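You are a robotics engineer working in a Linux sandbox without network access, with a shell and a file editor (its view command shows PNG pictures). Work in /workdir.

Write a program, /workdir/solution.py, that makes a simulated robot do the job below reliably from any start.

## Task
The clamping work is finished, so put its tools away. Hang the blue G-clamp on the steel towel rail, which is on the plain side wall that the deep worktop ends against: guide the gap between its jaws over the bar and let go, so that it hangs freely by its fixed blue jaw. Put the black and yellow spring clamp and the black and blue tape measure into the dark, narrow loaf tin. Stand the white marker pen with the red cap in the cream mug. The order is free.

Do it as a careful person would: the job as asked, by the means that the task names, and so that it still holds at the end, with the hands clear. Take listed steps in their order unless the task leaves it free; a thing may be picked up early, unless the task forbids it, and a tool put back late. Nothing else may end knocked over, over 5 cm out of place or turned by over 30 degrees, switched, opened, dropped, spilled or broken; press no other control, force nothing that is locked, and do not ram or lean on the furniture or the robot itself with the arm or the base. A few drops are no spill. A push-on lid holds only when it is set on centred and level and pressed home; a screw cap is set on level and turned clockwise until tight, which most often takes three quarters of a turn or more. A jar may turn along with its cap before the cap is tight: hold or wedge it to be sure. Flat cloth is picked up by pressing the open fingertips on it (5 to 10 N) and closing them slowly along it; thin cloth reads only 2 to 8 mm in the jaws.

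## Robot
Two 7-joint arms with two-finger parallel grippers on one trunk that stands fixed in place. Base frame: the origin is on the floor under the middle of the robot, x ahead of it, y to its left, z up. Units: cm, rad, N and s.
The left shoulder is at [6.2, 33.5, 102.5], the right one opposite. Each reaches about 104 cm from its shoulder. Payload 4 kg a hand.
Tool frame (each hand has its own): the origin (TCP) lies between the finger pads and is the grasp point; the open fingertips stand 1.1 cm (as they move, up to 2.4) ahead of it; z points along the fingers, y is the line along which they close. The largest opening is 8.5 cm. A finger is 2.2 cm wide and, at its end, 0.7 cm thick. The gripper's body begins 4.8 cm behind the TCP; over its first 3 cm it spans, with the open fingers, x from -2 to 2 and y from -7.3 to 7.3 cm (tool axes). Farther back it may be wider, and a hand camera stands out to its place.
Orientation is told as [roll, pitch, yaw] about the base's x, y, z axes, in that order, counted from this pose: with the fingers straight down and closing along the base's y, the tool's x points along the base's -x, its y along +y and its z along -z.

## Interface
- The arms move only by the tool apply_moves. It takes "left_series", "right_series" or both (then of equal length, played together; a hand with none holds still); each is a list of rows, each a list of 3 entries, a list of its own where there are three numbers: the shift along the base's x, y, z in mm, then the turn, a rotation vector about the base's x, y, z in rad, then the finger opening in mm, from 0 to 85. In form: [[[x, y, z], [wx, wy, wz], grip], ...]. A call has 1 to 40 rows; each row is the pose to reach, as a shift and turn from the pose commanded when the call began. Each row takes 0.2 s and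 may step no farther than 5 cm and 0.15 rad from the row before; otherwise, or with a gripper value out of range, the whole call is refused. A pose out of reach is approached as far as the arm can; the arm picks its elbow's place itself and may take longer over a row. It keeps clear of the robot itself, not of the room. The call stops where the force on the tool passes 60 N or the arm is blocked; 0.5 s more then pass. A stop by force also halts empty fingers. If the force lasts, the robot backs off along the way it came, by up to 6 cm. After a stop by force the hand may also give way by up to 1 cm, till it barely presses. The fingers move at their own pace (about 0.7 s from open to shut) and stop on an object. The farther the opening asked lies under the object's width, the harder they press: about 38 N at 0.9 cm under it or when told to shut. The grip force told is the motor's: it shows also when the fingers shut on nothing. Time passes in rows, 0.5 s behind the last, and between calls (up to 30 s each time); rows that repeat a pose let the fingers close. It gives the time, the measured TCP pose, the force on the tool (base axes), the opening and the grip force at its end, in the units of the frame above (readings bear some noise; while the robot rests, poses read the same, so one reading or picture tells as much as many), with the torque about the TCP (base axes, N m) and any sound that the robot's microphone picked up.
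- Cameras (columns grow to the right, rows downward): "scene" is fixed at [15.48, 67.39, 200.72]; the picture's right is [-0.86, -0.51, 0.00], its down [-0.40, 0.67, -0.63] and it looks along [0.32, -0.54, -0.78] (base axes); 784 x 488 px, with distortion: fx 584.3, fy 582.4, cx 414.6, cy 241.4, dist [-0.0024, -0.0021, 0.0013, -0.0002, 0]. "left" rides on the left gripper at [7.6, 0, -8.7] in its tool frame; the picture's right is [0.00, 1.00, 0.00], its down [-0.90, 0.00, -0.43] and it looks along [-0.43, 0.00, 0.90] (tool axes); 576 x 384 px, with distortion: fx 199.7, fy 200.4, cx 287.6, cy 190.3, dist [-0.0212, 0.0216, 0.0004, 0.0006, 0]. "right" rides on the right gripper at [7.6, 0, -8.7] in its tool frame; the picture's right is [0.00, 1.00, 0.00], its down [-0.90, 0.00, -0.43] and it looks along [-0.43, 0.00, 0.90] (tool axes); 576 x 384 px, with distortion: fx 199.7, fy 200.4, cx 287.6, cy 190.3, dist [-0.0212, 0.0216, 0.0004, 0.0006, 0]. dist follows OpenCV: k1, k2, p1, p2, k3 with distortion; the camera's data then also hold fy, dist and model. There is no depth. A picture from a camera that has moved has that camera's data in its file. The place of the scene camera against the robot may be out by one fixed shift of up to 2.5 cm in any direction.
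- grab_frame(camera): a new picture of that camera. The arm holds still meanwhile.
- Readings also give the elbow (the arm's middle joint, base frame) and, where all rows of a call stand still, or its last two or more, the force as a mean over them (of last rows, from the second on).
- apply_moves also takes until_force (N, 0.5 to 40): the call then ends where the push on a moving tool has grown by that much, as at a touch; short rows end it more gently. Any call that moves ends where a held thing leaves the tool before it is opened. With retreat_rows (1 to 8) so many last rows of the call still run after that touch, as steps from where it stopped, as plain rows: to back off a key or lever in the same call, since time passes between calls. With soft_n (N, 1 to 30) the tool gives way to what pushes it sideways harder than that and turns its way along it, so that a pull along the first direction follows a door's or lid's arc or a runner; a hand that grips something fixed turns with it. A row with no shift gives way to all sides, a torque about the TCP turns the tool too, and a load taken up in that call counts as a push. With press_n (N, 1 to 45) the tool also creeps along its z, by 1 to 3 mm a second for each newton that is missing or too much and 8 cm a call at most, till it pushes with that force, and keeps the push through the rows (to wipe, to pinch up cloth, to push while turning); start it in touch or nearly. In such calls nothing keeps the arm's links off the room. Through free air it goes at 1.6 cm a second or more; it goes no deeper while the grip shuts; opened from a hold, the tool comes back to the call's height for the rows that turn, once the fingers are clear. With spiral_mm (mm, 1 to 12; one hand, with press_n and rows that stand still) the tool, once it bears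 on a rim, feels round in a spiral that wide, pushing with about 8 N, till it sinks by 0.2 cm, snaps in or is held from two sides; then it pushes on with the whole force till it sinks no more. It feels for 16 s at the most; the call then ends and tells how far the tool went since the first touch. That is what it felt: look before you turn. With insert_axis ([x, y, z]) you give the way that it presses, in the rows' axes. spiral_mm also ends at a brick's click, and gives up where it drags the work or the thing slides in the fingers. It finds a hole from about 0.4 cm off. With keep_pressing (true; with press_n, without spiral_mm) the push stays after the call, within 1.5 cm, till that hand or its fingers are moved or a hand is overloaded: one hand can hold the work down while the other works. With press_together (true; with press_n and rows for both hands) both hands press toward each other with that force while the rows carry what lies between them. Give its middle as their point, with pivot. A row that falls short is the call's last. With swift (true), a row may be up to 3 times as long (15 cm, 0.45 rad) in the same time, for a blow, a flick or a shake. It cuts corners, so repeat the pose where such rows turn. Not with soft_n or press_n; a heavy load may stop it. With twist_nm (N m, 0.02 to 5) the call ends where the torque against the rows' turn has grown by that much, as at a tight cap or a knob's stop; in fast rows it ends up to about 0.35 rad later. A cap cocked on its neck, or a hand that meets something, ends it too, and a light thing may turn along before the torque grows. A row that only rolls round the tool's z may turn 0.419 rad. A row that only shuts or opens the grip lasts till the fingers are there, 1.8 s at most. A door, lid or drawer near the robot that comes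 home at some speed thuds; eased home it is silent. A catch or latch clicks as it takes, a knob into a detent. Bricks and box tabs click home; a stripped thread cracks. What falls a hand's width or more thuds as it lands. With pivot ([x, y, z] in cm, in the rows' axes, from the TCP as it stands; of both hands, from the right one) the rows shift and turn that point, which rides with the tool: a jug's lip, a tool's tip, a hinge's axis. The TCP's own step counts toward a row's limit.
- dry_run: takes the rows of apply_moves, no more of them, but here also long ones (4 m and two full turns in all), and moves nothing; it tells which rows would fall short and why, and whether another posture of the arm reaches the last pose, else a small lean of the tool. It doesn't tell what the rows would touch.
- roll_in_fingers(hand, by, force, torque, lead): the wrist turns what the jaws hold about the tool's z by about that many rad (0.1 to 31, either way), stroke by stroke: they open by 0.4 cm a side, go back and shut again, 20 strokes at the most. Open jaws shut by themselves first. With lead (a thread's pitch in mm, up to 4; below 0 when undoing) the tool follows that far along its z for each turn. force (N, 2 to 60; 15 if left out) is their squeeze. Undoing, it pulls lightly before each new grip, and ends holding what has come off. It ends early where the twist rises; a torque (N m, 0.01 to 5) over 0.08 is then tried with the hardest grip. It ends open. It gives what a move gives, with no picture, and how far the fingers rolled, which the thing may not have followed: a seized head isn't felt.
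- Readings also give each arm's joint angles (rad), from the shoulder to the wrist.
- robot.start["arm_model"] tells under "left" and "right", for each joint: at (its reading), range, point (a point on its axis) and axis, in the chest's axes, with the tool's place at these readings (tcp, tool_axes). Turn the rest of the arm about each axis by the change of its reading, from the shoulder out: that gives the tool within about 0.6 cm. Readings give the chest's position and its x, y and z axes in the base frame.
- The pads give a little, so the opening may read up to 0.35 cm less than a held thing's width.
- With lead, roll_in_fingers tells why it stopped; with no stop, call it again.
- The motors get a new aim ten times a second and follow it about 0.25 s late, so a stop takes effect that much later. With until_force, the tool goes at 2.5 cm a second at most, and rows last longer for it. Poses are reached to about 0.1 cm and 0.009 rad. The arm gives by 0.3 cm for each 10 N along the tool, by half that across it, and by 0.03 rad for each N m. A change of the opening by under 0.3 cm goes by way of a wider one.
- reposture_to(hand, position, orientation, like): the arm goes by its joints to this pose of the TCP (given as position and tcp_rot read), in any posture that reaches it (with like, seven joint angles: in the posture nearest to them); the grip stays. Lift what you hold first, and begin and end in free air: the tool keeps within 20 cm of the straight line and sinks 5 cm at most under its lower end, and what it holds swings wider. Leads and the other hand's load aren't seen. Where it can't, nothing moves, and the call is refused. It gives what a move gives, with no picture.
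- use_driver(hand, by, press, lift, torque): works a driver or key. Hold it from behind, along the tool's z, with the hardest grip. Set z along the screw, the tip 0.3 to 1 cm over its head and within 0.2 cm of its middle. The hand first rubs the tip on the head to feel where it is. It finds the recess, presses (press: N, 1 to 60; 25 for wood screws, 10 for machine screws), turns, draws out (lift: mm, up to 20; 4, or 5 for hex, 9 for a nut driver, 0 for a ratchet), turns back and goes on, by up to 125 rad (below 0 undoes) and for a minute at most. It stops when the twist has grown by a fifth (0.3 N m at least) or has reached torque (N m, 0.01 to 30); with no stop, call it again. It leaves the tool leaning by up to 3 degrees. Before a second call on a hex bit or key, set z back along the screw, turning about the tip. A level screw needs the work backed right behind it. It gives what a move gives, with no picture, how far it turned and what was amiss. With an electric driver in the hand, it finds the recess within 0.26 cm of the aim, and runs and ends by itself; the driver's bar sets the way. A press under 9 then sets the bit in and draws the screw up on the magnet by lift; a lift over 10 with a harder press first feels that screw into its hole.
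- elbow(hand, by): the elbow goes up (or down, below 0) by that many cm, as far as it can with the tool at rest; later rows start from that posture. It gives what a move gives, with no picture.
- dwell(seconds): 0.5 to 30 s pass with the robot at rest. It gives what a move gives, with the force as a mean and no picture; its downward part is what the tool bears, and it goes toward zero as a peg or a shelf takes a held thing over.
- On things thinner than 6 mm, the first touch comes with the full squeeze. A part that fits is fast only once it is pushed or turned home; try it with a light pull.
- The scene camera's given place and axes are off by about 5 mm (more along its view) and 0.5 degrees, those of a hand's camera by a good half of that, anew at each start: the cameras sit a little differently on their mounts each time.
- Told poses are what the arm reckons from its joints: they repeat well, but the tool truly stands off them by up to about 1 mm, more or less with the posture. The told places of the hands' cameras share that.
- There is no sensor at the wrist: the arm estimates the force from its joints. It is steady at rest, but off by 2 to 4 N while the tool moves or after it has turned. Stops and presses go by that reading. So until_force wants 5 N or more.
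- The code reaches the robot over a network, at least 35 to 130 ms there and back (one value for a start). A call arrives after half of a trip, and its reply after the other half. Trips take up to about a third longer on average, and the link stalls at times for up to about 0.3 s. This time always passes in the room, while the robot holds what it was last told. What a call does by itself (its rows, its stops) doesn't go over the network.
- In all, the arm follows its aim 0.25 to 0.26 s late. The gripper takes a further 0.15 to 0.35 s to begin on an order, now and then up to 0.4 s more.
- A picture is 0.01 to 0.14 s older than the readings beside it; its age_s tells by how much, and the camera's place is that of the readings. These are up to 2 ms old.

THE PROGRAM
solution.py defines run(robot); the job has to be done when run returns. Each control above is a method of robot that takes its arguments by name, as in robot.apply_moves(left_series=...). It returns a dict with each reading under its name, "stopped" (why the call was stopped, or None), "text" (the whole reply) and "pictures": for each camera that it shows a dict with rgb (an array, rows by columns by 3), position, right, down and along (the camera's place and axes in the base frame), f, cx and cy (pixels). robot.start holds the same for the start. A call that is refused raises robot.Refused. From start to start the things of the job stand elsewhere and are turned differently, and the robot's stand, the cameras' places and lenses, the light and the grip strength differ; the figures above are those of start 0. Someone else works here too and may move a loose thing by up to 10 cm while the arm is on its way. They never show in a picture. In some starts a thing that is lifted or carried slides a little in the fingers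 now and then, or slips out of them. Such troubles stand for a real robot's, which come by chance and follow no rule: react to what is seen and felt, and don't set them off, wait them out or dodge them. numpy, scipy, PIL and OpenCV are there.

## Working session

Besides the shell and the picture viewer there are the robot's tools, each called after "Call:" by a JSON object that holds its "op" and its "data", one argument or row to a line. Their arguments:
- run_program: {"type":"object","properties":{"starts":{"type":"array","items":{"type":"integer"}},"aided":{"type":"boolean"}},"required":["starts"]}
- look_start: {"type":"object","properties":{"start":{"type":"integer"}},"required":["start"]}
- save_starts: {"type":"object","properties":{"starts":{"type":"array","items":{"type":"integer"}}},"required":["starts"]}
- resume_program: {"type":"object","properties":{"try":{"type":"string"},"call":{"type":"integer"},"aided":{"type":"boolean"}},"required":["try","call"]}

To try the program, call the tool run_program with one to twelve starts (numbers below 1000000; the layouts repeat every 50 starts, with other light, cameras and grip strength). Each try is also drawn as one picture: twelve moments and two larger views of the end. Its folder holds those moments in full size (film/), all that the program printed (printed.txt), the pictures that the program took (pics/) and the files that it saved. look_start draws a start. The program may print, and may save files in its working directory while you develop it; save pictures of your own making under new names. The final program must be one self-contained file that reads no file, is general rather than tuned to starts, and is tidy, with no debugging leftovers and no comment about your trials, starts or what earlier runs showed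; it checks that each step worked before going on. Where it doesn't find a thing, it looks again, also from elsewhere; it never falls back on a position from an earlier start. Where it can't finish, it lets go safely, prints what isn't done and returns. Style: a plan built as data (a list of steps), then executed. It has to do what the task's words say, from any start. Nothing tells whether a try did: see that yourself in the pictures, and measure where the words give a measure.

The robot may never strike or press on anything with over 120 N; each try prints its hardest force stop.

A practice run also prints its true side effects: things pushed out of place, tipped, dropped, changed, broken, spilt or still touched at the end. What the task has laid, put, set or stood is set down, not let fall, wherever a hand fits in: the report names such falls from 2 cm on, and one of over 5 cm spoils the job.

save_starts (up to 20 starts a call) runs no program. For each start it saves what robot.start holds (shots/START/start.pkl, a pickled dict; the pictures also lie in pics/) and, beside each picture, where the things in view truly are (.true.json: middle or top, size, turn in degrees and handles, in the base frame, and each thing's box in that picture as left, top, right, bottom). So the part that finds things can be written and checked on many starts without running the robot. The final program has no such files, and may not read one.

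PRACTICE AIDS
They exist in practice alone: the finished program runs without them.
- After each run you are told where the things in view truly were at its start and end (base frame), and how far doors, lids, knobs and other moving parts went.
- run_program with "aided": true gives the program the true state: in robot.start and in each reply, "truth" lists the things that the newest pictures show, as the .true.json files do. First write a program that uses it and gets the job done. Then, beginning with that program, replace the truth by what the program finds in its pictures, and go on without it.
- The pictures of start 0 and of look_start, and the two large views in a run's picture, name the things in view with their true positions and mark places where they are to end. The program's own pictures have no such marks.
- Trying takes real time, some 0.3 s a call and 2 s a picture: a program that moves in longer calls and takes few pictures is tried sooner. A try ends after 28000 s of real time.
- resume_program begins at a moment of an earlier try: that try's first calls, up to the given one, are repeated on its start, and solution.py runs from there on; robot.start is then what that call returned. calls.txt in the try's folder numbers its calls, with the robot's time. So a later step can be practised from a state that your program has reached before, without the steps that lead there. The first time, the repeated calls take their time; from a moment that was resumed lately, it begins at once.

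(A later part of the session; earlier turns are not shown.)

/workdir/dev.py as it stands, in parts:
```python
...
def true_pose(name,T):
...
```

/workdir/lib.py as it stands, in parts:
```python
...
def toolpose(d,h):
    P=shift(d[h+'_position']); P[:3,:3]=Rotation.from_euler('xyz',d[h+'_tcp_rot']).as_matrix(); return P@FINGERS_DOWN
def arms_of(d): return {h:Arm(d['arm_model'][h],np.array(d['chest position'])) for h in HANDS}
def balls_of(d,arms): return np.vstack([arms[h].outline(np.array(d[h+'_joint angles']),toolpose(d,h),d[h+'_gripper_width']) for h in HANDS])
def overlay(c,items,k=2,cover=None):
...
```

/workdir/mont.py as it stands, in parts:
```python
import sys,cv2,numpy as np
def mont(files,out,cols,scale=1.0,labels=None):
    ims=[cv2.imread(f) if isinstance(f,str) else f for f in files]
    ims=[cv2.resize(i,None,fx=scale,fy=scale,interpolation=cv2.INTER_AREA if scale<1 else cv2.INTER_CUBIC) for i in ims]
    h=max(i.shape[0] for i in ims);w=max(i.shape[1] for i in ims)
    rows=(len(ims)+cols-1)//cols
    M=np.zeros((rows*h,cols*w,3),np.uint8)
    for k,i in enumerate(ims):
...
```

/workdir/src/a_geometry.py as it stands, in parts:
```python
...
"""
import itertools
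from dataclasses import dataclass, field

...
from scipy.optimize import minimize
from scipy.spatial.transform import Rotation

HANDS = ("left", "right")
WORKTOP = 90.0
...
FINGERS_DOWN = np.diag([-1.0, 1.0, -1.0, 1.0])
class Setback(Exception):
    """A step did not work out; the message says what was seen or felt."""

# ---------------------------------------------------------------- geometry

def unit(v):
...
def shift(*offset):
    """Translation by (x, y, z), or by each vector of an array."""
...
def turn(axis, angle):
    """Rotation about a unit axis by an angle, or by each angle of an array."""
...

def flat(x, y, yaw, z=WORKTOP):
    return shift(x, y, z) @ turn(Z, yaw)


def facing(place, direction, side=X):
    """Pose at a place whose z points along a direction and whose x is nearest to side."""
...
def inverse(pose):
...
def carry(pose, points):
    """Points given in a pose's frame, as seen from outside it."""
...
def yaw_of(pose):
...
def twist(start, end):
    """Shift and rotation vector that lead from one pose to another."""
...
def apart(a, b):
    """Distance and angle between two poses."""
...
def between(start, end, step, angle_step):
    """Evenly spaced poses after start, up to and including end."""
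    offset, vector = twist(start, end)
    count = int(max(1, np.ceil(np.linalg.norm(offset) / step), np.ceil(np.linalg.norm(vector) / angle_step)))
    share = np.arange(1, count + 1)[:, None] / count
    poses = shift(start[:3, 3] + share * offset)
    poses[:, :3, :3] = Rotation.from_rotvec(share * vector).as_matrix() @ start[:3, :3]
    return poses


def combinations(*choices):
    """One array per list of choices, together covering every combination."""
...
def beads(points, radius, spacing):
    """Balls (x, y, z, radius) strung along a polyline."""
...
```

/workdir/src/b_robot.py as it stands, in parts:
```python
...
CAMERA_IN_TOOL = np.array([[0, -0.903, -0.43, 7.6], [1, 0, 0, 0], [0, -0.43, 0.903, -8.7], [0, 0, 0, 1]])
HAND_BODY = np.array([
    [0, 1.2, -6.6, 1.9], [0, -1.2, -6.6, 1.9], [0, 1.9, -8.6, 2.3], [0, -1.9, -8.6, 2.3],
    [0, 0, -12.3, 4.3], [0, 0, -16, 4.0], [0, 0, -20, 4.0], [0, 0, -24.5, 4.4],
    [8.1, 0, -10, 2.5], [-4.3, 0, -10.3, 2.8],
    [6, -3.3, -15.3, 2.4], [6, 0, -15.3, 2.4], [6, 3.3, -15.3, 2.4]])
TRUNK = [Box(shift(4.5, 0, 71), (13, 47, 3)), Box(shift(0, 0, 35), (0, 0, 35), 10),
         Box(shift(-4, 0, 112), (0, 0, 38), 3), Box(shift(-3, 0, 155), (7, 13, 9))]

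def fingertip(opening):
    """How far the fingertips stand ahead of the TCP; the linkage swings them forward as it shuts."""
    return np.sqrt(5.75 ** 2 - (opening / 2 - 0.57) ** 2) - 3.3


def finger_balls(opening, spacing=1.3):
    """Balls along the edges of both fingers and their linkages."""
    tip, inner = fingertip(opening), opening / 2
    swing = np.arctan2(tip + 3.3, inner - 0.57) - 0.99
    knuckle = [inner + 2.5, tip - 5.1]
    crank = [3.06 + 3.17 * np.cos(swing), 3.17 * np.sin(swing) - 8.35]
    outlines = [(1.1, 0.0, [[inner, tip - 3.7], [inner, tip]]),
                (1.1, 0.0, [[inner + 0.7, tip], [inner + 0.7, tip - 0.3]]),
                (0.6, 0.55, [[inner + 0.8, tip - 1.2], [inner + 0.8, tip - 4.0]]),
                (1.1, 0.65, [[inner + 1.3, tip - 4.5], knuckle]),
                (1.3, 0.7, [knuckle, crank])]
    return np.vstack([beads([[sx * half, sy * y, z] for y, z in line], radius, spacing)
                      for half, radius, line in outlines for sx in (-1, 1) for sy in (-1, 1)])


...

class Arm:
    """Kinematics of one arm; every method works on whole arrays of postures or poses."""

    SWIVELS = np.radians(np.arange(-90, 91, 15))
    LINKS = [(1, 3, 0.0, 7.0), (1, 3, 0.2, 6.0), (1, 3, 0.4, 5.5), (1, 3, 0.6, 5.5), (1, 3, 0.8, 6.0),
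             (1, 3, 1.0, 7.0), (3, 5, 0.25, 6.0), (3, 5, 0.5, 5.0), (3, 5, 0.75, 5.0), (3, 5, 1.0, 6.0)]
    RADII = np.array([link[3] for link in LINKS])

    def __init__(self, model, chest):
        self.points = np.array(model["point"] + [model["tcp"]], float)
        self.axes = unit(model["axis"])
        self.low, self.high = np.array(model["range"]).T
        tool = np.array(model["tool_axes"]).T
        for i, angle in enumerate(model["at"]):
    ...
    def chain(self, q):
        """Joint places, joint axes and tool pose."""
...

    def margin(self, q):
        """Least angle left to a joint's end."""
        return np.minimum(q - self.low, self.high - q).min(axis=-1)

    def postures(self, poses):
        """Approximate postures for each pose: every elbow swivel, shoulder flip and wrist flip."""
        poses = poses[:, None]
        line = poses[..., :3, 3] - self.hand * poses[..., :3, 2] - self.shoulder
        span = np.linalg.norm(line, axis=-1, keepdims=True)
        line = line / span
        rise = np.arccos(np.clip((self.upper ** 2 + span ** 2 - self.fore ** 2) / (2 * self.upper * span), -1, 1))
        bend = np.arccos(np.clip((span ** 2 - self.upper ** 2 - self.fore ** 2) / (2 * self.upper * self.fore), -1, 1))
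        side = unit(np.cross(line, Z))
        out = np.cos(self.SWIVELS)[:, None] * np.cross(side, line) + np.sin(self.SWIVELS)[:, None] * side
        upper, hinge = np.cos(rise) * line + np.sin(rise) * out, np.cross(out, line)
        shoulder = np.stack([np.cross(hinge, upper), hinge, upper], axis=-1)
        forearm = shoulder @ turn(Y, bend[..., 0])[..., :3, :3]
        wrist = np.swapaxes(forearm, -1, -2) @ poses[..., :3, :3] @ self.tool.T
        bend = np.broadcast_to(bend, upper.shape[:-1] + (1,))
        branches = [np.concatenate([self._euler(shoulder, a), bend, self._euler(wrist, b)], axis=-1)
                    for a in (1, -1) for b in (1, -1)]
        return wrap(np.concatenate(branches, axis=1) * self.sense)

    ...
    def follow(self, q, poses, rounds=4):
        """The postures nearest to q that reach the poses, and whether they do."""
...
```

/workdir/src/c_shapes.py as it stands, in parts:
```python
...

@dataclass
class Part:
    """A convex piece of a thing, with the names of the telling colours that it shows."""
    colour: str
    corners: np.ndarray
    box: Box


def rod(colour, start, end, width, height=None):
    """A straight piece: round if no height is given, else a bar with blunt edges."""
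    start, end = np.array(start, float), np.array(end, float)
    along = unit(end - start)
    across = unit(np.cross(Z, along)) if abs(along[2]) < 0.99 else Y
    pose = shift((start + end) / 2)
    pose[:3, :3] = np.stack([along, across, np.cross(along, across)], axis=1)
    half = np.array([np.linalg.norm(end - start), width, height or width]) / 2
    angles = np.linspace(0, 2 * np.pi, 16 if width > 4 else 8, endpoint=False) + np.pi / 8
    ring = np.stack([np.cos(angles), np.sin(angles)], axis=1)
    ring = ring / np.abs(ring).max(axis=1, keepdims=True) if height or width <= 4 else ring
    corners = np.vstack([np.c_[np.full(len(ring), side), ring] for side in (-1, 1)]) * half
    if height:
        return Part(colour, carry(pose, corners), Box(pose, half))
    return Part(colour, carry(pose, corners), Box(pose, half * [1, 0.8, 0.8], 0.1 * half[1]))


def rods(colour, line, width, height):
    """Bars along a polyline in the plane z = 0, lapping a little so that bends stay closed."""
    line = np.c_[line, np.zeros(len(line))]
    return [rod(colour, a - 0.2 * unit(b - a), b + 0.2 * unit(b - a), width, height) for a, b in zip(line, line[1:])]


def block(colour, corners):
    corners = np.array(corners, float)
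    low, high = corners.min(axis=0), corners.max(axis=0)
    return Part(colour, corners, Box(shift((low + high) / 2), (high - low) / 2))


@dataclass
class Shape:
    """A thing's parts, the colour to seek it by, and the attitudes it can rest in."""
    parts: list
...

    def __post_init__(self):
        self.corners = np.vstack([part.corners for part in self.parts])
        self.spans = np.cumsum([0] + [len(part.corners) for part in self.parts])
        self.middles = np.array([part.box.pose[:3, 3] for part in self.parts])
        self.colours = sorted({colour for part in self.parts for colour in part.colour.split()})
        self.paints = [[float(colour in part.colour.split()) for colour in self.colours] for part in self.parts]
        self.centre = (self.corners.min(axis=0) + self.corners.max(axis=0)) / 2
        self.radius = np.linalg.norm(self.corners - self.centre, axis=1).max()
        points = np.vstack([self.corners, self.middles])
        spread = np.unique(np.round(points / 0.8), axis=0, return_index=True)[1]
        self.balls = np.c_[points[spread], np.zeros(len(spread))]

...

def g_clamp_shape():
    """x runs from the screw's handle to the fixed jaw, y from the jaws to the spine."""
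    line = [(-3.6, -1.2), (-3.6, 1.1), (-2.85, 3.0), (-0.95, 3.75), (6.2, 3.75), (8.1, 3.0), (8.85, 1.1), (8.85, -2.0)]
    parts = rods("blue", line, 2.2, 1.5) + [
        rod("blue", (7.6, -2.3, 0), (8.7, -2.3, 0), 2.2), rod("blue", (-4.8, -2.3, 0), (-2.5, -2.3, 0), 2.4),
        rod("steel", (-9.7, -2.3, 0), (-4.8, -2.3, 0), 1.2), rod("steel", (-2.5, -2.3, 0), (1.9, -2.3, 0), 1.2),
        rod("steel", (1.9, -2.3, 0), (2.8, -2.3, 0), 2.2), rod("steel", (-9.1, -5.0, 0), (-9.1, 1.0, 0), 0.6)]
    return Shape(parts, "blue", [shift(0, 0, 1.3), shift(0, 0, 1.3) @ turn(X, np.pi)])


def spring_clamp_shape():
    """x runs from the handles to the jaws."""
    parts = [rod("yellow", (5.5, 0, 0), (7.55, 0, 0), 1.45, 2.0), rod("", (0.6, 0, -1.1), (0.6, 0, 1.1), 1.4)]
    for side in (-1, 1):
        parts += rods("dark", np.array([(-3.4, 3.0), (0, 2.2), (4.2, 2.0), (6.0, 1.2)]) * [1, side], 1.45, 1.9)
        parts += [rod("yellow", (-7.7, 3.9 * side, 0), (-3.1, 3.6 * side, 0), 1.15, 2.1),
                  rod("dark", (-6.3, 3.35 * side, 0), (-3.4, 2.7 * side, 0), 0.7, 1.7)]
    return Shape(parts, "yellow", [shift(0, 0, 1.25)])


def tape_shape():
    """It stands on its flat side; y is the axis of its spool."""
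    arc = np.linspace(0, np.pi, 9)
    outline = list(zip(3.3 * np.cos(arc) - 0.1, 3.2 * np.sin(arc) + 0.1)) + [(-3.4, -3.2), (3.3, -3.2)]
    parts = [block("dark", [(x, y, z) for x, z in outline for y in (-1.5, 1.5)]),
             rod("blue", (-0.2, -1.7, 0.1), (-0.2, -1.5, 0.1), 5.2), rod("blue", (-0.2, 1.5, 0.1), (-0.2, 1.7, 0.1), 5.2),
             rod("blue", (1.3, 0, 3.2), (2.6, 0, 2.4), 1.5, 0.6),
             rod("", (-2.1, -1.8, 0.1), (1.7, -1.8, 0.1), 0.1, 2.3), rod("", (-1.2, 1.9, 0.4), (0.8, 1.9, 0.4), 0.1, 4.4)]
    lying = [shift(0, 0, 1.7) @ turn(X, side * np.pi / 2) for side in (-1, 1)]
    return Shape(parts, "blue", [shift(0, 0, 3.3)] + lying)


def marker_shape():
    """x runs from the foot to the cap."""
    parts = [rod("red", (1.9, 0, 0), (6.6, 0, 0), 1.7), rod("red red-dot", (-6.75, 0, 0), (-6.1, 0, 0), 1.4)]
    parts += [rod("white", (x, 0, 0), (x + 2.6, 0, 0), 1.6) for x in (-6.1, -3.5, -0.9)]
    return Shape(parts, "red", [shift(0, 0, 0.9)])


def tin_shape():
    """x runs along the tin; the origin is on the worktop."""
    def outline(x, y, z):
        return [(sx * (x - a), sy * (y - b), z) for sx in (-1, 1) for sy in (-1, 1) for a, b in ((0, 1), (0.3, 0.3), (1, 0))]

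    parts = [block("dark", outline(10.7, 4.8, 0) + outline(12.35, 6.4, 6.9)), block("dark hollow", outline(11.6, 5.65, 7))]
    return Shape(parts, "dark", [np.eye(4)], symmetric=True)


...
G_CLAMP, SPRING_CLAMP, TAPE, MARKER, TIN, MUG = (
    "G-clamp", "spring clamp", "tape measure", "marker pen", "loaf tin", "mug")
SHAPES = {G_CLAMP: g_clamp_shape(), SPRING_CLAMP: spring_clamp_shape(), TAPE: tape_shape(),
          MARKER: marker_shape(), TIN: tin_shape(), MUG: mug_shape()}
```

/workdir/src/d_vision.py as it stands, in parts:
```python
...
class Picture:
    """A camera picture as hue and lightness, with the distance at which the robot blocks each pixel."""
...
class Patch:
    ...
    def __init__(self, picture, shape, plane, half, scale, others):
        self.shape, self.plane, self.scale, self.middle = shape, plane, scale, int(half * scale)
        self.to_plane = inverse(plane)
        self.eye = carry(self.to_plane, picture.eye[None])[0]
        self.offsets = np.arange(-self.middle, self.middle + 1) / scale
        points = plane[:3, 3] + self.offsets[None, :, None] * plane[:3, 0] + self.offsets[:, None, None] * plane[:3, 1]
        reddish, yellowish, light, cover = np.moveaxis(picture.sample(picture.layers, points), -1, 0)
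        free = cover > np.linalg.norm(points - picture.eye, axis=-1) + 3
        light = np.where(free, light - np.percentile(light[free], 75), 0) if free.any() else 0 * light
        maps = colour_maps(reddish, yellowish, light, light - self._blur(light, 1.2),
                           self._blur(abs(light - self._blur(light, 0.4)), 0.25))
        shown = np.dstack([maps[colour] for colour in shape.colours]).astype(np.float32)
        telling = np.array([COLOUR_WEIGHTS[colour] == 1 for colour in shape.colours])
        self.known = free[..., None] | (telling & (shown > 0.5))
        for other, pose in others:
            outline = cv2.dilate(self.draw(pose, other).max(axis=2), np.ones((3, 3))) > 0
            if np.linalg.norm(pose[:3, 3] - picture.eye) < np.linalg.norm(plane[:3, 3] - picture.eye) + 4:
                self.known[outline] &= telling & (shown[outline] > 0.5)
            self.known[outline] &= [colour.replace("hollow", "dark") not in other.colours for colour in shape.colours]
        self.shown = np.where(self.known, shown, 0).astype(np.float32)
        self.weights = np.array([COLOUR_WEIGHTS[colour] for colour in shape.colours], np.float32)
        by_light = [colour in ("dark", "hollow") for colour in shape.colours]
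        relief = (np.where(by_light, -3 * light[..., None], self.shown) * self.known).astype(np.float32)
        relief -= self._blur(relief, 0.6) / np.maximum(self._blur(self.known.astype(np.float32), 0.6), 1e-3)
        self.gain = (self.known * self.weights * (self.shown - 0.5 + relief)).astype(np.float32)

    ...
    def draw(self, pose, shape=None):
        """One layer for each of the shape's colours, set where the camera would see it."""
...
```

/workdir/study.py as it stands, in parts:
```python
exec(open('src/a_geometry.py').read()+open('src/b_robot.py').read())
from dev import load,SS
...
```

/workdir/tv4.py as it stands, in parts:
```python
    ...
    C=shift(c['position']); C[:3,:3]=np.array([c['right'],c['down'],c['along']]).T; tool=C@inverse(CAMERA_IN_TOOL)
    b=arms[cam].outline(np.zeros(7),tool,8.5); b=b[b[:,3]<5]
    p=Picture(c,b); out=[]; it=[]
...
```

```bash
cd /workdir && python - <<'E'
s=open('src/a_geometry.py').read()
s=s.replace("import itertools\n","").replace("from scipy.spatial.transform","from scipy.sparse.csgraph import dijkstra\nfrom scipy.spatial.distance import cdist\nfrom scipy.spatial.transform")
s=s.replace('''def flat(x, y''','''def spin(vectors):
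    """Rotation by each rotation vector of an array."""
    pose = shift(np.zeros_like(vectors))
    pose[:, :3, :3] = Rotation.from_rotvec(vectors).as_matrix()
    return pose


def flat(x, y''')
s=s.replace('''    poses = shift(start[:3, 3] + share * offset)
    poses[:, :3, :3] = Rotation.from_rotvec(share * vector).as_matrix() @ start[:3, :3]
    return poses''','''    return shift(start[:3, 3] + share * offset) @ spin(share * vector) @ shift(-start[:3, 3]) @ start''')
a=s.index('@dataclass\nclass Box')
s=s[:a]+'''@dataclass
class Box:
    """A solid box, or a cylinder along its x if it is round."""
    pose: np.ndarray
    half: tuple
    round: bool = False

    def distance(self, points):
        x, y, z = np.moveaxis(abs((points - self.pose[:3, 3]) @ self.pose[:3, :3]), -1, 0)
        if self.round:
            y, z = np.sqrt(y * y + z * z), -99.0
        x, y, z = x - self.half[0], y - self.half[1], z - self.half[2]
        outside = np.sqrt(np.maximum(x, 0) ** 2 + np.maximum(y, 0) ** 2 + np.maximum(z, 0) ** 2)
        return outside + np.minimum(np.maximum(np.maximum(x, y), z), 0)

    def at(self, pose):
        return Box(pose @ self.pose, self.half, self.round)


@dataclass
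class Cluster:
    """A solid made of balls (x, y, z, radius)."""
    balls: np.ndarray

    def distance(self, points):
        return (cdist(points.reshape(-1, 3), self.balls[:, :3]) - self.balls[:, 3]).min(axis=1).reshape(points.shape[:-1])


def carry_balls(pose, balls):
    return np.c_[carry(pose, balls[:, :3]), balls[:, 3]]


def gap(centres, radii, solids, care=6.0):
    """Least distance of each set of balls from the solids, as far as it is under care."""
    sets = centres.reshape((-1,) + centres.shape[-2:])
    middles = sets.mean(axis=1)
    spans = (np.linalg.norm(sets - middles[:, None], axis=-1) + radii).max(axis=1)
    least = np.full(len(sets), care)
    for solid in solids:
        near = solid.distance(middles) - spans < least
        if near.any():
            least[near] = np.minimum(least[near], (solid.distance(sets[near]) - radii).min(axis=-1))
    return least.reshape(centres.shape[:-2])


def clearance(poses, balls, solids, care=6.0):
    """Least distance from the solids of balls that ride on each pose."""
    return gap(carry(poses, balls[:, :3]), balls[:, 3], solids, care)
'''
open('src/a_geometry.py','w').write(s)

s=open('src/b_robot.py').read()
a=s.index('TRUNK = ['); b=s.index('def fingertip')
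s=s[:a]+'''TRUNK = [Box(shift(4.5, 0, 71), (13, 47, 3)), Box(shift(-4, 0, 112), (3, 3, 40)), Box(shift(-3, 0, 155), (7, 13, 9))]
WIDE_OPEN = 8.5


'''+s[b:]
a=s.index('def finger_balls'); b=s.index('class Arm')
s=s[:a]+'''def finger_joints(opening):
    """Places (y, z) of one finger's tip, knuckle and crank."""
    tip, inner = fingertip(opening), opening / 2
    swing = np.arctan2(tip + 3.3, inner - 0.57) - 0.99
    return np.array([[inner, tip], [inner + 2.5, tip - 5.1], [3.06 + 3.17 * np.cos(swing), 3.17 * np.sin(swing) - 8.35]])


def finger_balls(opening, spacing=1.3):
    """Balls along the edges of both fingers and their linkages."""
    tip, knuckle, crank = finger_joints(opening)
    outlines = [(1.1, 0.0, [tip - [0, 3.7], tip]),
                (1.1, 0.0, [tip + [0.7, 0], tip + [0.7, -0.3]]),
                (0.6, 0.55, [tip + [0.8, -1.2], tip + [0.8, -4.0]]),
                (1.1, 0.65, [tip + [1.3, -4.5], knuckle]),
                (1.3, 0.7, [knuckle, crank])]
    return np.vstack([beads([[sx * half, sy * y, z] for y, z in line], radius, spacing)
                      for half, radius, line in outlines for sx in (-1, 1) for sy in (-1, 1)])


def hand_balls(opening):
    """A few generous balls around the whole hand."""
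    tip, knuckle, crank = finger_joints(opening)
    line = [tip + [0.4, -0.8], tip + [0.8, -3.8], knuckle - [0.5, 0], crank]
    return np.vstack([beads([[0, side * y, z] for y, z in line], 1.4, 1.9) for side in (-1, 1)] + [HAND_BODY])


def hand_outline(opening):
    """Balls that fill what the hand can hide from a camera."""
    return np.vstack([finger_balls(opening, 0.6) * [0.55, 1, 1, 0.55] + [0, 0, 0, 0.55], HAND_BODY])


'''+s[b:]
a=s.index('    def outline'); b=s.index('    def margin')
s=s[:a]+'''    def balls(self, q):
        """Balls that fill the arm from its mount to its wrist."""
        places = self.chain(q)[0]
        return beads([places[1] - 28 * Z, places[1], places[3], places[5]], 5.6, 5.0)

    def wrists(self, poses):
        return poses[..., :3, 3] - self.hand * poses[..., :3, 2]

    def slack(self, wrists):
        """How far each wrist is from being too far from, or too near to, the shoulder."""
        span = np.linalg.norm(wrists - self.shoulder, axis=-1)
        return np.minimum(self.upper + self.fore - span, span - 25.0)

    def eased(self, poses):
        """The poses, leant outward just enough to be within easy reach."""
        axes = unit(np.cross(poses[:, :3, 3] - self.shoulder, Z))
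        poses = poses.copy()
        for _ in range(5):
            lean = spin(0.06 * axes * (self.slack(self.wrists(poses)) < 2.5)[:, None])
            poses[:, :3, :3] = lean[:, :3, :3] @ poses[:, :3, :3]
        return poses

'''+s[b:]
s=s.replace("line = poses[..., :3, 3] - self.hand * poses[..., :3, 2] - self.shoulder","line = self.wrists(poses) - self.shoulder")
s=s.replace('''LINKS = [(1, 3, 0.0, 7.0), (1, 3, 0.2, 6.0), (1, 3, 0.4, 5.5), (1, 3, 0.6, 5.5), (1, 3, 0.8, 6.0),
             (1, 3, 1.0, 7.0), (3''','''LINKS = [(1, 3, 0.2, 6.0), (1, 3, 0.4, 5.5), (1, 3, 0.6, 5.5), (1, 3, 0.8, 6.0), (1, 3, 1.0, 7.0),
             (3''')
open('src/b_robot.py','w').write(s)

s=open('src/c_shapes.py').read()
s=s.replace('''    if height:
        return Part(colour, carry(pose, corners), Box(pose, half))
    return Part(colour, carry(pose, corners), Box(pose, half * [1, 0.8, 0.8], 0.1 * half[1]))''','''    return Part(colour, carry(pose, corners), Box(pose, half, round=height is None))''')
a=s.index('@dataclass\nclass Shape'); b=s.index('    def __post_init__')
s=s[:a]+'''@dataclass
class Site:
    """Where a thing can be pinched; bite is how far the fingertips should reach past the point."""
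    point: tuple
    closing: tuple
    width: float
    bite: float
    cost: float = 0.0


@dataclass
class Shape:
    """A thing's parts, the colour to seek it by, the attitudes it can rest in and its pinch sites."""
    parts: list
    key: str
    rests: list
    sites: list = field(default_factory=list)
    walls: list = field(default_factory=list)
    weight: float = 1.0
    symmetric: bool = False

'''+s[b:]
a=s.index('        points = np.vstack([self.corners'); b=s.index('def g_clamp_shape')
s=s[:a]+'''        points = np.vstack([self.corners, self.middles] + [(part.corners + middle) / 2 for part, middle in zip(self.parts, self.middles)])
        spread = np.unique(np.round(points / 2.2), axis=0, return_index=True)[1]
        self.balls = np.c_[points[spread], np.full(len(spread), 0.8)]

    def solids(self, pose):
        return [box.at(pose) for box in self.walls or [part.box for part in self.parts]]


'''+s[b:]
s=s.replace('''    return Shape(parts, "blue", [shift(0, 0, 1.3), shift(0, 0, 1.3) @ turn(X, np.pi)])''','''    sites = [Site((x, 3.75, 0), Y, 2.2, 1.3) for x in (0.6, 2.3, 4.2)]
    sites += [Site((-3.6, 0.1, 0), X, 2.2, 1.3), Site((-2.75, 2.85, 0), unit((1, -1, 0)), 2.4, 1.3, 0.3)]
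    sites += [Site((x, y, 0), Z, 2.0, 1.5) for x, y in ((-3.3, 1.6), (0.5, 3.5), (3.5, 3.5))]
    return Shape(parts, "blue", [shift(0, 0, 1.3), shift(0, 0, 1.3) @ turn(X, np.pi)], sites, weight=7.0)''')
s=s.replace('''    return Shape(parts, "yellow", [shift(0, 0, 1.25)])''','''    sites = [Site((x, side * y, 0), unit((0.23 * side, 1, 0)), 1.5, 1.1, cost)
             for side in (-1, 1) for x, y, cost in ((-2.1, 2.7, 0.0), (-5.2, 3.5, 0.4))]
    return Shape(parts, "yellow", [shift(0, 0, 1.25)], sites + [Site((1, 0, 0), Y, 5.95, 1.1, 0.3)])''')
s=s.replace('''    return Shape(parts, "blue", [shift(0, 0, 3.3)] + lying)''','''    sites = [Site((0, 0, 0.8), Y, 3.7, 1.7), Site((0, 0, -0.8), X, 6.6, 1.2, 0.8), Site((0, 0, 0), Z, 6.5, 1.2, 0.8)]
    return Shape(parts, "blue", [shift(0, 0, 3.3)] + lying, sites, weight=2.0)''')
s=s.replace('''    return Shape(parts, "red", [shift(0, 0, 0.9)])''','''    sites = [Site((x, 0, 0), Y, 1.8, 1.0, cost) for x, cost in ((4.6, 0.0), (3.6, 0.1), (-4.6, 0.2))]
    return Shape(parts, "red", [shift(0, 0, 0.9)], sites, weight=0.3)''')
s=s.replace('''    return Shape(parts, "dark", [np.eye(4)], symmetric=True)''','''    walls = [Box(shift(0, 0, -0.8), (11, 5, 0.2))]
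    for yaw, out, half in ((0, 11.6, 6.4), (1, 5.65, 12.35), (2, 11.6, 6.4), (3, 5.65, 12.35)):
        side = turn(Z, yaw * np.pi / 2)
        walls += [Box(side @ shift(out - 0.4, 0, 3.5) @ turn(Y, 0.16), (0.15, half, 3.5)),
                  Box(side @ shift(out + 0.38, 0, 6.7), (0.38, half, 0.3))]
    return Shape(parts, "dark", [np.eye(4)], walls=walls, symmetric=True)''')
open('src/c_shapes.py','w').write(s)
s=open('lib.py').read()
s=s.replace("arms[h].outline(np.array(d[h+'_joint angles']),toolpose(d,h),d[h+'_gripper_width']) for h","np.vstack([arms[h].balls(np.array(d[h+'_joint angles'])),carry_balls(toolpose(d,h),hand_outline(d[h+'_gripper_width']))]) for h")
open('lib.py','w').write(s)
s=open('tv4.py').read()
s=s.replace("b=arms[cam].outline(np.zeros(7),tool,8.5); b=b[b[:,3]<5]","b=carry_balls(tool,hand_outline(8.5))")
open('tv4.py','w').write(s)
E
cat > src/f_rig.py <<'E'


# ------------------------------------------------------ working the robot

@dataclass
class Load:
    """A thing in a hand, and its pose in the tool's frame."""
    name: str
    pose: np.ndarray


class Dropped(Setback):
    def __init__(self, name, pose):
        super().__init__(f"the {name} left the fingers")
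        self.name, self.pose = name, pose


class Rig:
    """The robot's controls and readings, in poses and centimetres."""

    def __init__(self, robot):
        self.robot, self.readings = robot, dict(robot.start)
        chest = np.array(robot.start["chest position"], float)
        self.arms = {hand: Arm(robot.start["arm_model"][hand], chest) for hand in HANDS}
        self.grips = {hand: WIDE_OPEN for hand in HANDS}
        self.loads = {}

    def tool(self, hand):
        pose = shift(self.readings[f"{hand}_position"])
        pose[:3, :3] = Rotation.from_euler("xyz", self.readings[f"{hand}_tcp_rot"]).as_matrix()
        return pose @ FINGERS_DOWN

    def joints(self, hand):
        return np.array(self.readings[f"{hand}_joint angles"], float)

    def opening(self, hand):
        return float(np.clip(self.readings[f"{hand}_gripper_width"], 0, WIDE_OPEN))

    def force(self, hand):
        return np.array(self.readings[f"{hand}_ft_force"], float)

    def held(self, hand):
        return self.tool(hand) @ self.loads[hand].pose

    def burden(self, hand):
        """Balls around a hand and what it holds, in the tool's frame."""
        load = self.loads.get(hand)
        held = [carry_balls(load.pose, SHAPES[load.name].balls)] if load else []
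        return np.vstack([hand_balls(self.opening(hand))] + held)

    def cluster(self, hand):
        """The room that an arm takes up, with its hand and load."""
        return Cluster(np.vstack([self.arms[hand].balls(self.joints(hand)), carry_balls(self.tool(hand), self.burden(hand))]))

    def picture(self, data):
        return Picture(data, np.vstack([balls for hand in HANDS for balls in (
            self.arms[hand].balls(self.joints(hand)), carry_balls(self.tool(hand), hand_outline(self.opening(hand))))]))

    def look(self, camera):
        return self.picture(self.robot.grab_frame(camera=camera)["pictures"][camera])

    def _call(self, control, **arguments):
        """Uses a control and tells whether it was stopped; notices a load that is gone."""
        try:
            reply = getattr(self.robot, control)(**arguments)
        except self.robot.Refused as refusal:
            raise Setback(f"the robot refused a move ({refusal})") from refusal
        self.readings.update(reply)
        for hand, load in list(self.loads.items()):
            if self.opening(hand) < 0.6:
                pose = self.held(hand)
                del self.loads[hand]
                raise Dropped(load.name, pose)
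        return bool(reply["stopped"])

    def dwell(self, seconds):
        self._call("dwell", seconds=seconds)

    def set_grip(self, hand, opening):
        self.grips[hand] = opening
        self._call("apply_moves", **{f"{hand}_series": [[[0, 0, 0], [0, 0, 0], 10 * opening]] * 2})

    def slide(self, hand, poses, step=2.0, touch=None):
        """Moves in straight lines through the poses and tells whether a touch of so many newtons ended it."""
        start = self.tool(hand)
        way = np.concatenate([between(a, b, step, 0.08) for a, b in zip([start, *poses], poses)])
        offsets, vectors = twist(start, way)
        rows = [[(10 * offset).tolist(), vector.tolist(), 10 * self.grips[hand]] for offset, vector in zip(offsets, vectors)]
        stopped = self._call("apply_moves", **{f"{hand}_series": rows}, **({"until_force": touch} if touch else {}))
        if not (stopped and touch):
            self._expect(hand, poses[-1])
        return stopped

    def swing(self, hand, postures, end):
        """Goes by the joints through the postures, in pieces short enough to keep to the checked way."""
        arm, way = self.arms[hand], []
        for a, b in zip(postures, postures[1:]):
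            distance = apart(*arm.chain(np.array([a, b]))[2])[0]
            way += list(np.linspace(a, b, 2 + int(max(abs(b - a).max() / 1.0, distance / 30)))[1:])
        for q, pose in zip(way, list(arm.chain(np.array(way))[2][:-1]) + [end]):
            m = pose @ FINGERS_DOWN
            angles = [np.arctan2(m[2, 1], m[2, 2]), np.arctan2(-m[2, 0], np.hypot(m[0, 0], m[1, 0])), yaw_of(m)]
            self._call("reposture_to", hand=hand, position=pose[:3, 3].tolist(),
                       orientation=[float(angle) for angle in angles], like=q.tolist())
            self._expect(hand, pose)

    def _expect(self, hand, pose):
        distance, angle = apart(self.tool(hand), pose)
        if distance > 1.2 or angle > 0.1:
            raise Setback(f"the {hand} hand ended {distance:.1f} cm and {angle:.2f} rad off its aim")
E
cat > src/g_scene.py <<'E'


# ------------------------------------- what is where, and where it shall go

SPARE_PLACE = "worktop"
TIN_FLOOR, MUG_FLOOR, MUG_RIM = 0.4, 0.7, 9.5
SEAT = np.array([7.0, 0.7, 0])
GAP_MIDDLE = 5.3


@dataclass
class Goals:
    """Ways for a held thing, four poses each, that end where it is let go; and what each costs."""
    ways: np.ndarray
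    costs: np.ndarray


def lowered(poses, costs, heights):
    return Goals(shift(np.array(heights)[:, None] * Z) @ poses[:, None], costs)


class Scene:
    """What is believed about the room. Poses are those of the things that no hand holds."""

    def __init__(self):
        self.poses, self.homes, self.spare_places = {}, {}, {}
        self.rail = self.bench = None

    def others(self, name):
        return [(SHAPES[other], pose) for other, pose in self.poses.items() if other != name]

    def solids(self, but=None):
        return [solid for shape, pose in self.others(but) for solid in shape.solids(pose)]

    def set_rail(self, rail):
        """Also sets the bench's frame: on the worktop, level with the foremost thing, x to the back."""
        self.rail = rail
        depths = carry(inverse(rail), np.array([pose[:3, 3] for pose in self.spare_places.values()] or [80 * X]))[:, 0]
        foremost = depths[abs(depths).argmin()]
        self.bench = rail @ shift(foremost, 0, WORKTOP - rail[2, 3]) @ turn(Z, 0 if foremost > 0 else np.pi)

    def fittings(self):
        """The wall and the rail."""
        if self.rail is None:
            return []
        parts = [rod("", (-RAIL_HALF, 0, 0), (RAIL_HALF, 0, 0), 2 * RAIL_RADIUS)]
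        parts += [rod("", (x, RAIL_RADIUS, 0), (x, -RAIL_DEPTH, 0), 2.4 * RAIL_RADIUS) for x in (-RAIL_HALF, RAIL_HALF)]
        return [box.at(self.rail) for box in [Box(shift(0, -RAIL_DEPTH - 50, 0), (300, 50, 300))] + [part.box for part in parts]]

    def room(self):
        """All that is fixed, with a rising allowance for whatever stands at the back of the worktop."""
        solids = TRUNK + self.fittings() + [Box(shift(0, 0, WORKTOP - 50), (300, 300, 50)), Box(shift(-75, 0, 100), (50, 300, 200))]
        if self.bench is not None:
            solids += [Box(self.bench @ shift(74, 0, 0), (50, 300, 5)),
                       Box(self.bench @ shift(27, 0, 5) @ turn(Y, -np.pi / 4) @ shift(0, 0, -50), (300, 300, 50))]
        return solids

    def no_fly(self):
        """The layer over the worktop in which loose things may stand."""
        if self.bench is None:
            return Box(shift(0, 0, WORKTOP), (300, 300, 10.5))
        return Box(self.bench @ shift(90, 0, 0), (100, 300, 10.5))

    def goals(self, name, home):
        return {RAIL: self._on_rail, TIN: self._in_tin, MUG: self._in_mug, SPARE_PLACE: self._on_worktop}[home](name)

    def _on_rail(self, name):
        along, skew, tip = combinations([-14, -10, -5, 0, 5, 10, 14], np.radians([-24, -12, 0, 12, 24]), np.radians([-4, 6, 16]))
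        at_bar = self.rail @ shift(along[:, None] * X) @ turn(Z, skew) @ turn(X, tip) @ turn(Y, -np.pi / 2)
        bar_places = np.array([(GAP_MIDDLE, -9, 0), (GAP_MIDDLE, -6, 0), (GAP_MIDDLE, SEAT[1], 0), SEAT])
        return Goals(at_bar[:, None] @ shift(-bar_places), abs(along) / 40 + 2.5 * abs(skew) + 3 * abs(tip - 0.07))

    def _in_mug(self, name):
        shape, leans = SHAPES[name], np.radians([-14, 0, 14])
        end, yaw, a, b = combinations([1, -1], np.radians(np.arange(0, 360, 15)), leans, leans)
        poses = turn(Z, yaw) @ turn(X, a) @ turn(Y, b - end * np.pi / 2) @ shift(2.3 * end[:, None] * X)
        poses[:, 2, 3] += MUG_FLOOR - carry(poses, shape.corners)[..., 2].min(axis=1)
        costs = 1.5 * (abs(a) + abs(b)) + 1.5 * (end < 0)
        return lowered(shift(self.poses[MUG][:3, 3]) @ poses, costs, [12, MUG_RIM, 4, 0])

    def _tilted(self, shape, yaws):
        """The resting attitudes with the tilts that a far reach calls for, and their resting heights."""
        rest, yaw, a, b = combinations(range(len(shape.rests)), yaws, np.radians(np.arange(-36, 37, 9)), np.radians(np.arange(-24, 25, 12)))
        attitudes = np.array(shape.rests)[rest]
        heights = attitudes[:, 2, 3].copy()
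        attitudes[:, 2, 3] = 0
        return turn(X, a) @ turn(Y, b) @ turn(Z, yaw) @ attitudes, heights, 0.8 * np.hypot(a, b)

    def _on_worktop(self, name):
        shape = SHAPES[name]
        poses, heights, costs = self._tilted(shape, np.radians(np.arange(0, 360, 30)))
        poses[:, 2, 3] = -carry(poses, shape.corners)[..., 2].min(axis=1)
        costs = costs + 0.6 * (poses[:, 2, 3] - heights)
        index, x, y = combinations(np.argsort(costs)[:300], [-4, 0, 4], [-4, 0, 4])
        poses = shift(*self.spare_places[name][:2, 3], WORKTOP) @ shift(np.c_[x, y, 0 * x]) @ poses[index]
        free = clearance(poses, shape.balls, self.solids(name)) > 0.5
        return lowered(poses[free], (costs[index] + 0.15 * np.hypot(x, y))[free], [12, 5, 2.5, 0])

    def _tin_relief(self, scale):
        """Heights of the tin's floor, walls and contents on a grid about its middle."""
        x, y = np.meshgrid(np.arange(-20 * scale, 20 * scale) / scale, np.arange(-20 * scale, 20 * scale) / scale)
        relief = (TIN_FLOOR + 6.2 * np.maximum(np.maximum(abs(x) - 10.5, abs(y) - 4.6), 0)).astype(np.float32)
        for name in [name for name, home in self.homes.items() if home == TIN]:
            for part in SHAPES[name].parts:
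                corners, layer = carry(inverse(self.poses[TIN]) @ self.poses[name], part.corners), np.zeros_like(relief)
                cv2.fillConvexPoly(layer, cv2.convexHull(((corners[:, :2] + 20) * scale).astype(np.int32)), corners[:, 2].max())
                relief = np.maximum(relief, layer)
        return relief

    def _in_tin(self, name, scale=5):
        """The thing is lowered onto the relief; low, roomy places near an end of the tin cost least."""
        shape, relief = SHAPES[name], self._tin_relief(scale)
        attitudes, heights, tilts = self._tilted(shape, np.arange(4) * np.pi / 2)
        x, y = combinations(np.arange(-8.8, 8.9, 0.8), np.arange(-2.4, 2.5, 0.6))
        widened = cv2.dilate(relief, np.ones((7, 7)))
        poses, costs = [], []
        for attitude, height, tilt in zip(attitudes, heights, tilts):
            points = carry(attitude, shape.corners)
            columns, rows = (np.round((points[:, i] + offset[:, None] + 20) * scale).astype(int) for i, offset in enumerate((x, y)))
            z, roomy_z = ((levels[rows, columns] - points[:, 2]).max(axis=1) for levels in (relief, widened))
            drop = z - TIN_FLOOR - height
            cost = tilt + 0.5 * drop + 0.15 * (roomy_z - z) + 0.15 * np.maximum(10.3 - abs(x) - abs(points[:, 0]).max(), 0)
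            for i in np.argsort(cost)[:14]:
                for above in (0, 1, 2):
                    if drop[i] + above < 4 and cost[i] < 4:
                        poses.append(shift(x[i], y[i], z[i] + above) @ attitude)
                        costs.append(cost[i] + 0.9 * above)
        return lowered(self.poses[TIN] @ np.reshape(poses, (-1, 4, 4)), np.array(costs), [12, 5, 2.5, 0])
E
cat > src/h_planner.py <<'E'


# ------------------------------------------------------------------ planning

PLAY = 2.0
HANDOVER_COST = 2.5


@dataclass
class Grasps:
    """Tool poses in a thing's frame, with the width that each pinches."""
    tools: np.ndarray
    widths: np.ndarray
    costs: np.ndarray

    def __getitem__(self, index):
        return Grasps(self.tools[index], self.widths[index], self.costs[index])

    @property
    def openings(self):
        return np.minimum(self.widths + PLAY, WIDE_OPEN)

    def strain(self, shape, poses):
        """Cost of the thing's weight turning it about the closing line, for each pose and grasp."""
        pads = self.tools[:, :3, 3] + self.tools[:, :3, 2]
        return 0.025 * shape.weight * abs(poses[:, 2, :3] @ np.cross(shape.centre - pads, self.tools[:, :3, 1]).T)


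def site_grasps(shape):
    """Every approach to every site that keeps the open hand off the thing, with each one's bite."""
    angle, flip = combinations(np.radians(np.arange(0, 360, 15)), [0, np.pi])
    rows = []
    for site in shape.sites:
        frame = facing(site.point, Z if abs(site.closing[2]) < 0.5 else X, site.closing) @ turn(Z, -np.pi / 2)
        tools = frame @ turn(Y, angle) @ turn(Z, flip) @ shift(0, 0, site.bite - fingertip(site.width))
        balls = np.vstack([finger_balls(min(site.width + PLAY, WIDE_OPEN)), HAND_BODY])
        free = clearance(tools[:, None] @ shift(-np.arange(0, 6, 0.7)[:, None] * Z), balls, shape.solids(np.eye(4))).min(axis=1)
        rows += [(tool, site.width, site.cost + 0.5 * max(0.6 - room, 0), site.bite) for tool, room in zip(tools, free) if room > 0.15]
    tools, widths, costs, bites = map(np.array, zip(*rows))
    return Grasps(tools, widths, costs), bites


def hand_gaps(first, second):
    """Clearance between two hands on one thing, for each pair of their grasps."""
    a, b = ([carry_balls(tool, hand_balls(opening)) for tool, opening in zip(each.tools, each.openings)] for each in (first, second))
    starts, b = np.cumsum([0] + [len(balls) for balls in b[:-1]]), np.vstack(b)
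    return np.array([np.minimum.reduceat(Cluster(balls).distance(b[:, :3]) - b[:, 3], starts) for balls in a])


@dataclass
class Stroke:
    """Straight moves of one hand through its key poses, begun in a given posture."""
    hand: str
    keys: np.ndarray
    posture: np.ndarray
    opening: float
    cost: float
    index: int


@dataclass
class Options:
    """Many possible strokes: their costs so far, finger openings, and a way to get their key poses."""
    costs: np.ndarray
    openings: np.ndarray
    keys: callable


class Planner:
    """Chooses grasps, places, viewpoints and ways that the arms can reach without touching anything."""

    def __init__(self, rig, scene):
        self.rig, self.scene = rig, scene
        self.random = np.random.default_rng(0)
        self.site_grasps = {name: site_grasps(shape) for name, shape in SHAPES.items() if shape.sites}
        self.onward = {}
        self.parked = {}
        for hand, arm in rig.arms.items():
            pose = shift(arm.shoulder * [1, 1.05, 1] + [24, 0, 26]) @ FINGERS_DOWN
            self.parked[hand] = Stroke(hand, pose[None], self._postures(hand, pose[None, None], TRUNK)[1][0], WIDE_OPEN, 0, 0)

    def _surroundings(self, hand):
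        """The room as it is while the other arm is parked."""
        rest = self.parked[other(hand)]
        balls = [self.rig.arms[rest.hand].balls(rest.posture), carry_balls(rest.keys[0], hand_balls(WIDE_OPEN))]
        return self.scene.room() + [Cluster(np.vstack(balls) + [0, 0, 0, 3])]

    def _mount(self, hand):
        return Box(shift(self.rig.arms[hand].shoulder - 10 * Z), (7, 7, 18))

    def _postures(self, hand, keys, solids, near=None):
        """For each series of tool poses, the cost of the best way to hold the arm, and its first posture."""
        arm, near = self.rig.arms[hand], self.rig.joints(hand) if near is None else near
        q = arm.postures(keys.reshape(-1, 4, 4)).reshape(keys.shape[:2] + (-1, 7))
        links = arm.links(arm.chain(q[:, :, :len(arm.SWIVELS)])[0])
        room = np.tile(gap(links, arm.RADII, solids, care=8.0).min(axis=1), 4)
        margin = arm.margin(q).min(axis=1)
        jump = abs(np.diff(q, axis=1)).max(axis=(1, 3), initial=0)
        change = abs(q[:, 0] - near)
        costs = (0.3 * np.tile(arm.SWIVELS, 4) ** 2 + 0.1 * change.max(axis=-1) + 0.03 * change.sum(axis=-1)
                 + 2 * np.maximum(0.45 - margin, 0) + 0.1 * (8 - room) + 0.3 * jump)
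        costs[(margin < 0.12) | (room < 2) | (jump > 1.0)] = np.inf
        best = costs.argmin(axis=1)
        return costs.min(axis=1), q[np.arange(len(q)), 0, best]

    def _rate(self, hand, options, solids, groups=None, room=None, near=None):
        """Total costs and postures of the options, worked out until each group's best is known."""
        arm, room = self.rig.arms[hand], room or self._surroundings(hand)
        groups = np.zeros(len(options.costs), int) if groups is None else groups
        waiting = np.argsort(options.costs)[:np.isfinite(options.costs).sum()]
        best, totals, postures = np.full(groups.max(initial=0) + 1, np.inf), np.full(len(groups), np.inf), {}
        for _ in range(60):
            batch, waiting = waiting[:250], waiting[250:]
            if not len(batch):
                break
            keys = options.keys(batch)
            steps = keys[:, :-1, None] + np.diff(keys, axis=1)[:, :, None] * np.arange(3)[:, None, None] / 3
            steps = np.concatenate([steps.reshape(len(keys), -1, 4, 4), keys[:, -1:]], axis=1)
            free = np.where(arm.slack(arm.wrists(keys)).min(axis=1) > 1.2, 1.5, -1.0)
            for balls, against, spare, chosen in [(HAND_BODY, room + solids + [self._mount(hand)], 0.7, True)] + [
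                    (finger_balls(opening), self.scene.fittings() + solids, 0.0, options.openings[batch] == opening)
                    for opening in np.unique(options.openings[batch])]:
                chosen = chosen & (free > 0.2)
                free[chosen] = np.minimum(free[chosen], clearance(steps[chosen], balls, against, 2.2).min(axis=1) - spare)
            batch, keys, free = (each[free > 0.2] for each in (batch, keys, free))
            if len(batch):
                costs, q = self._postures(hand, keys, room + solids, near)
                totals[batch] = options.costs[batch] + costs + 0.6 * (1.5 - free) ** 2
                postures.update(zip(batch, q))
                np.minimum.at(best, groups[batch], totals[batch])
                waiting = waiting[options.costs[waiting] + 0.5 < best[groups[waiting]]]
        return totals, postures

    def _traced(self, hand, keys, q, solids):
        """The exact first posture, if the arm can follow the keys from it."""
        arm = self.rig.arms[hand]
        q, reached = arm.follow(q, keys[0], rounds=8)
        way = [q]
        for pose in [pose for a, b in zip(keys, keys[1:]) for pose in between(a, b, 3.0, 0.15)]:
            q, arrived = arm.follow(q, pose)
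            way.append(q)
            reached &= arrived
        way = np.array(way)
        fine = reached and arm.margin(way).min() > 0.06 and gap(arm.links(arm.chain(way)[0]), arm.RADII, solids).min() > 1
        return way[0] if fine else None

    def _strokes(self, hand, options, totals, postures, room=None):
        """The rated options that bear a close check, best first."""
        for index in np.argsort(totals)[:min(25, np.isfinite(totals).sum())]:
            keys = options.keys(np.array([index]))[0]
            posture = self._traced(hand, keys, postures[index], room or self._surroundings(hand))
            if posture is not None:
                yield Stroke(hand, keys, posture, options.openings[index], totals[index], index)

    def _best(self, hand, options, solids, room=None, near=None):
        rating = self._rate(hand, options, solids, room=room, near=near)
        return next(self._strokes(hand, options, *rating, room), None)

    def _pick_options(self, hand, name):
        """Grasps from above that keep the fingertips just off the worktop, and how each then holds the thing."""
        pose, (grasps, bites) = self.scene.poses[name], self.site_grasps[name]
        tools = pose @ grasps.tools
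        index, roll = combinations(np.flatnonzero((tools[:, 2, 2] < -0.65) & (abs(tools[:, 2, 1]) < 0.3)),
                                   np.radians([-24, -16, -8, 0, 8, 16, 24]))
        grasps, tools, bites = grasps[index], tools[index], bites[index]
        points = tools[:, :3, 3] + (fingertip(grasps.widths) - bites)[:, None] * tools[:, :3, 2]
        tools = shift(points) @ spin(roll[:, None] * unit(np.cross(tools[:, :3, 1], Z))) @ shift(-points) @ tools
        lowest = np.minimum(*[tools[:, 2, 3] + fingertip(opening) * tools[:, 2, 2] - 1.1 * abs(tools[:, 2, 0])
                              - (opening / 2 + 0.7) * abs(tools[:, 2, 1]) for opening in (grasps.widths, grasps.openings)])
        back = np.maximum(WORKTOP + 0.25 - lowest, 0) / -tools[:, 2, 2]
        bites = bites - back - grasps.widths / 2 * np.tan(abs(roll))
        tools, holds = (each @ shift(-back[:, None] * Z) for each in (tools, grasps.tools))
        keys = np.stack([self.rig.arms[hand].eased(shift(12 * Z) @ tools), tools @ shift(-5 * Z), tools, shift(3 * Z) @ tools], axis=1)
        costs = (grasps.costs + grasps.strain(SHAPES[name], pose[None])[0] + 0.8 * np.maximum(0.7 - bites, 0)
                 + (1 + 0.5 * SHAPES[name].weight) * abs(roll) + 0.5 * (1 + tools[:, 2, 2]))
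        costs[bites < -0.25] = np.inf
        return Options(costs, grasps.openings, lambda batch: keys[batch]), Grasps(holds, grasps.widths, costs)

    def _place_options(self, hand, name, goals, grasps):
        """Every goal with every grasp: the way in, and then the hand drawn back."""
        arm, count = self.rig.arms[hand], len(grasps.costs)
        costs = goals.costs[:, None] + grasps.costs + grasps.strain(SHAPES[name], goals.ways[:, -1])
        for key in (1, -1):
            costs[arm.slack(carry(goals.ways[:, key], arm.wrists(grasps.tools))) < 1.2] = np.inf
        costs[carry(goals.ways[:, -1], arm.wrists(grasps.tools))[..., 2] < WORKTOP + 8] = np.inf

        def keys(batch):
            tools = goals.ways[batch // count] @ grasps.tools[batch % count, None]
            tools[:, 0] = arm.eased(tools[:, 0])
            return np.concatenate([tools, tools[:, -1:] @ shift(-5 * Z)], axis=1)

        return Options(costs.ravel(), np.tile(grasps.openings, len(goals.costs)), keys)

    def _direct_costs(self, hand, name, goals, grasps, each=True):
        """What it costs to bring the thing home in each grasp, or in the most promising ones."""
        groups = np.tile(np.arange(len(grasps.costs)), len(goals.costs))
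        options = self._place_options(hand, name, goals, grasps)
        totals = self._rate(hand, options, self.scene.solids(name), groups * each)[0]
        return totals.reshape(-1, len(grasps.costs)).min(axis=0, initial=np.inf)

    def _passing_costs(self, name, grasps, onward):
        """What it costs to pass the thing from each grasp to each site grasp of the other hand, and go on."""
        gaps = hand_gaps(grasps, self.site_grasps[name][0])
        return np.where(gaps > 1.5, HANDOVER_COST + 0.5 * np.maximum(3.5 - gaps, 0) + onward, np.inf)

    def _onward_costs(self, hand, name, home):
        """What it costs a hand to bring the thing home from each site grasp, with one more handover at most."""
        if (name, home) not in self.onward:
            grasps, goals = self.site_grasps[name][0], self.scene.goals(name, home)
            direct = {each: self._direct_costs(each, name, goals, grasps) for each in HANDS}
            self.onward[name, home] = {each: np.minimum(
                direct[each], grasps.costs + self._passing_costs(name, grasps, direct[other(each)]).min(axis=1)) for each in HANDS}
        return self.onward[name, home][hand]

    def pick(self, name, home, hands=HANDS):
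        """The best stroke to pick a thing up for its way home, and how the thing will then sit in the tool."""
        goals, solids, rated, found = self.scene.goals(name, home), self.scene.solids(name), [], []
        for hand in hands:
            options, holds = self._pick_options(hand, name)
            holds.costs, postures = self._rate(hand, options, solids, np.arange(len(holds.costs)))
            rated.append((hand, options, holds, postures, np.argsort(holds.costs)[:min(120, np.isfinite(holds.costs).sum())]))
        for passing in (False, True):
            for hand, options, holds, postures, good in [each for each in rated if len(each[-1])]:
                totals = np.full(len(holds.costs), np.inf)
                if passing:
                    onward = self._onward_costs(other(hand), name, home)
                    totals[good] = holds.costs[good] + self._passing_costs(name, holds[good], onward).min(axis=1)
                else:
                    totals[good] = self._direct_costs(hand, name, goals, holds[good], each=False)
                stroke = next(self._strokes(hand, options, totals, postures), None)
                if stroke:
                    found.append((stroke, inverse(holds.tools[stroke.index])))
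            if any(stroke.cost < 2 * HANDOVER_COST for stroke, _ in found):
                break
        if not found:
            raise Setback(f"no grasp of the {name} leads to the {home}")
        return min(found, key=lambda each: each[0].cost)

    def _present_grasp(self, hand):
        return Grasps(inverse(self.rig.loads[hand].pose)[None], np.array([self.rig.opening(hand)]), np.zeros(1))

    def place(self, hand, home):
        """The best stroke that brings what the hand holds home, if there is one."""
        name = self.rig.loads[hand].name
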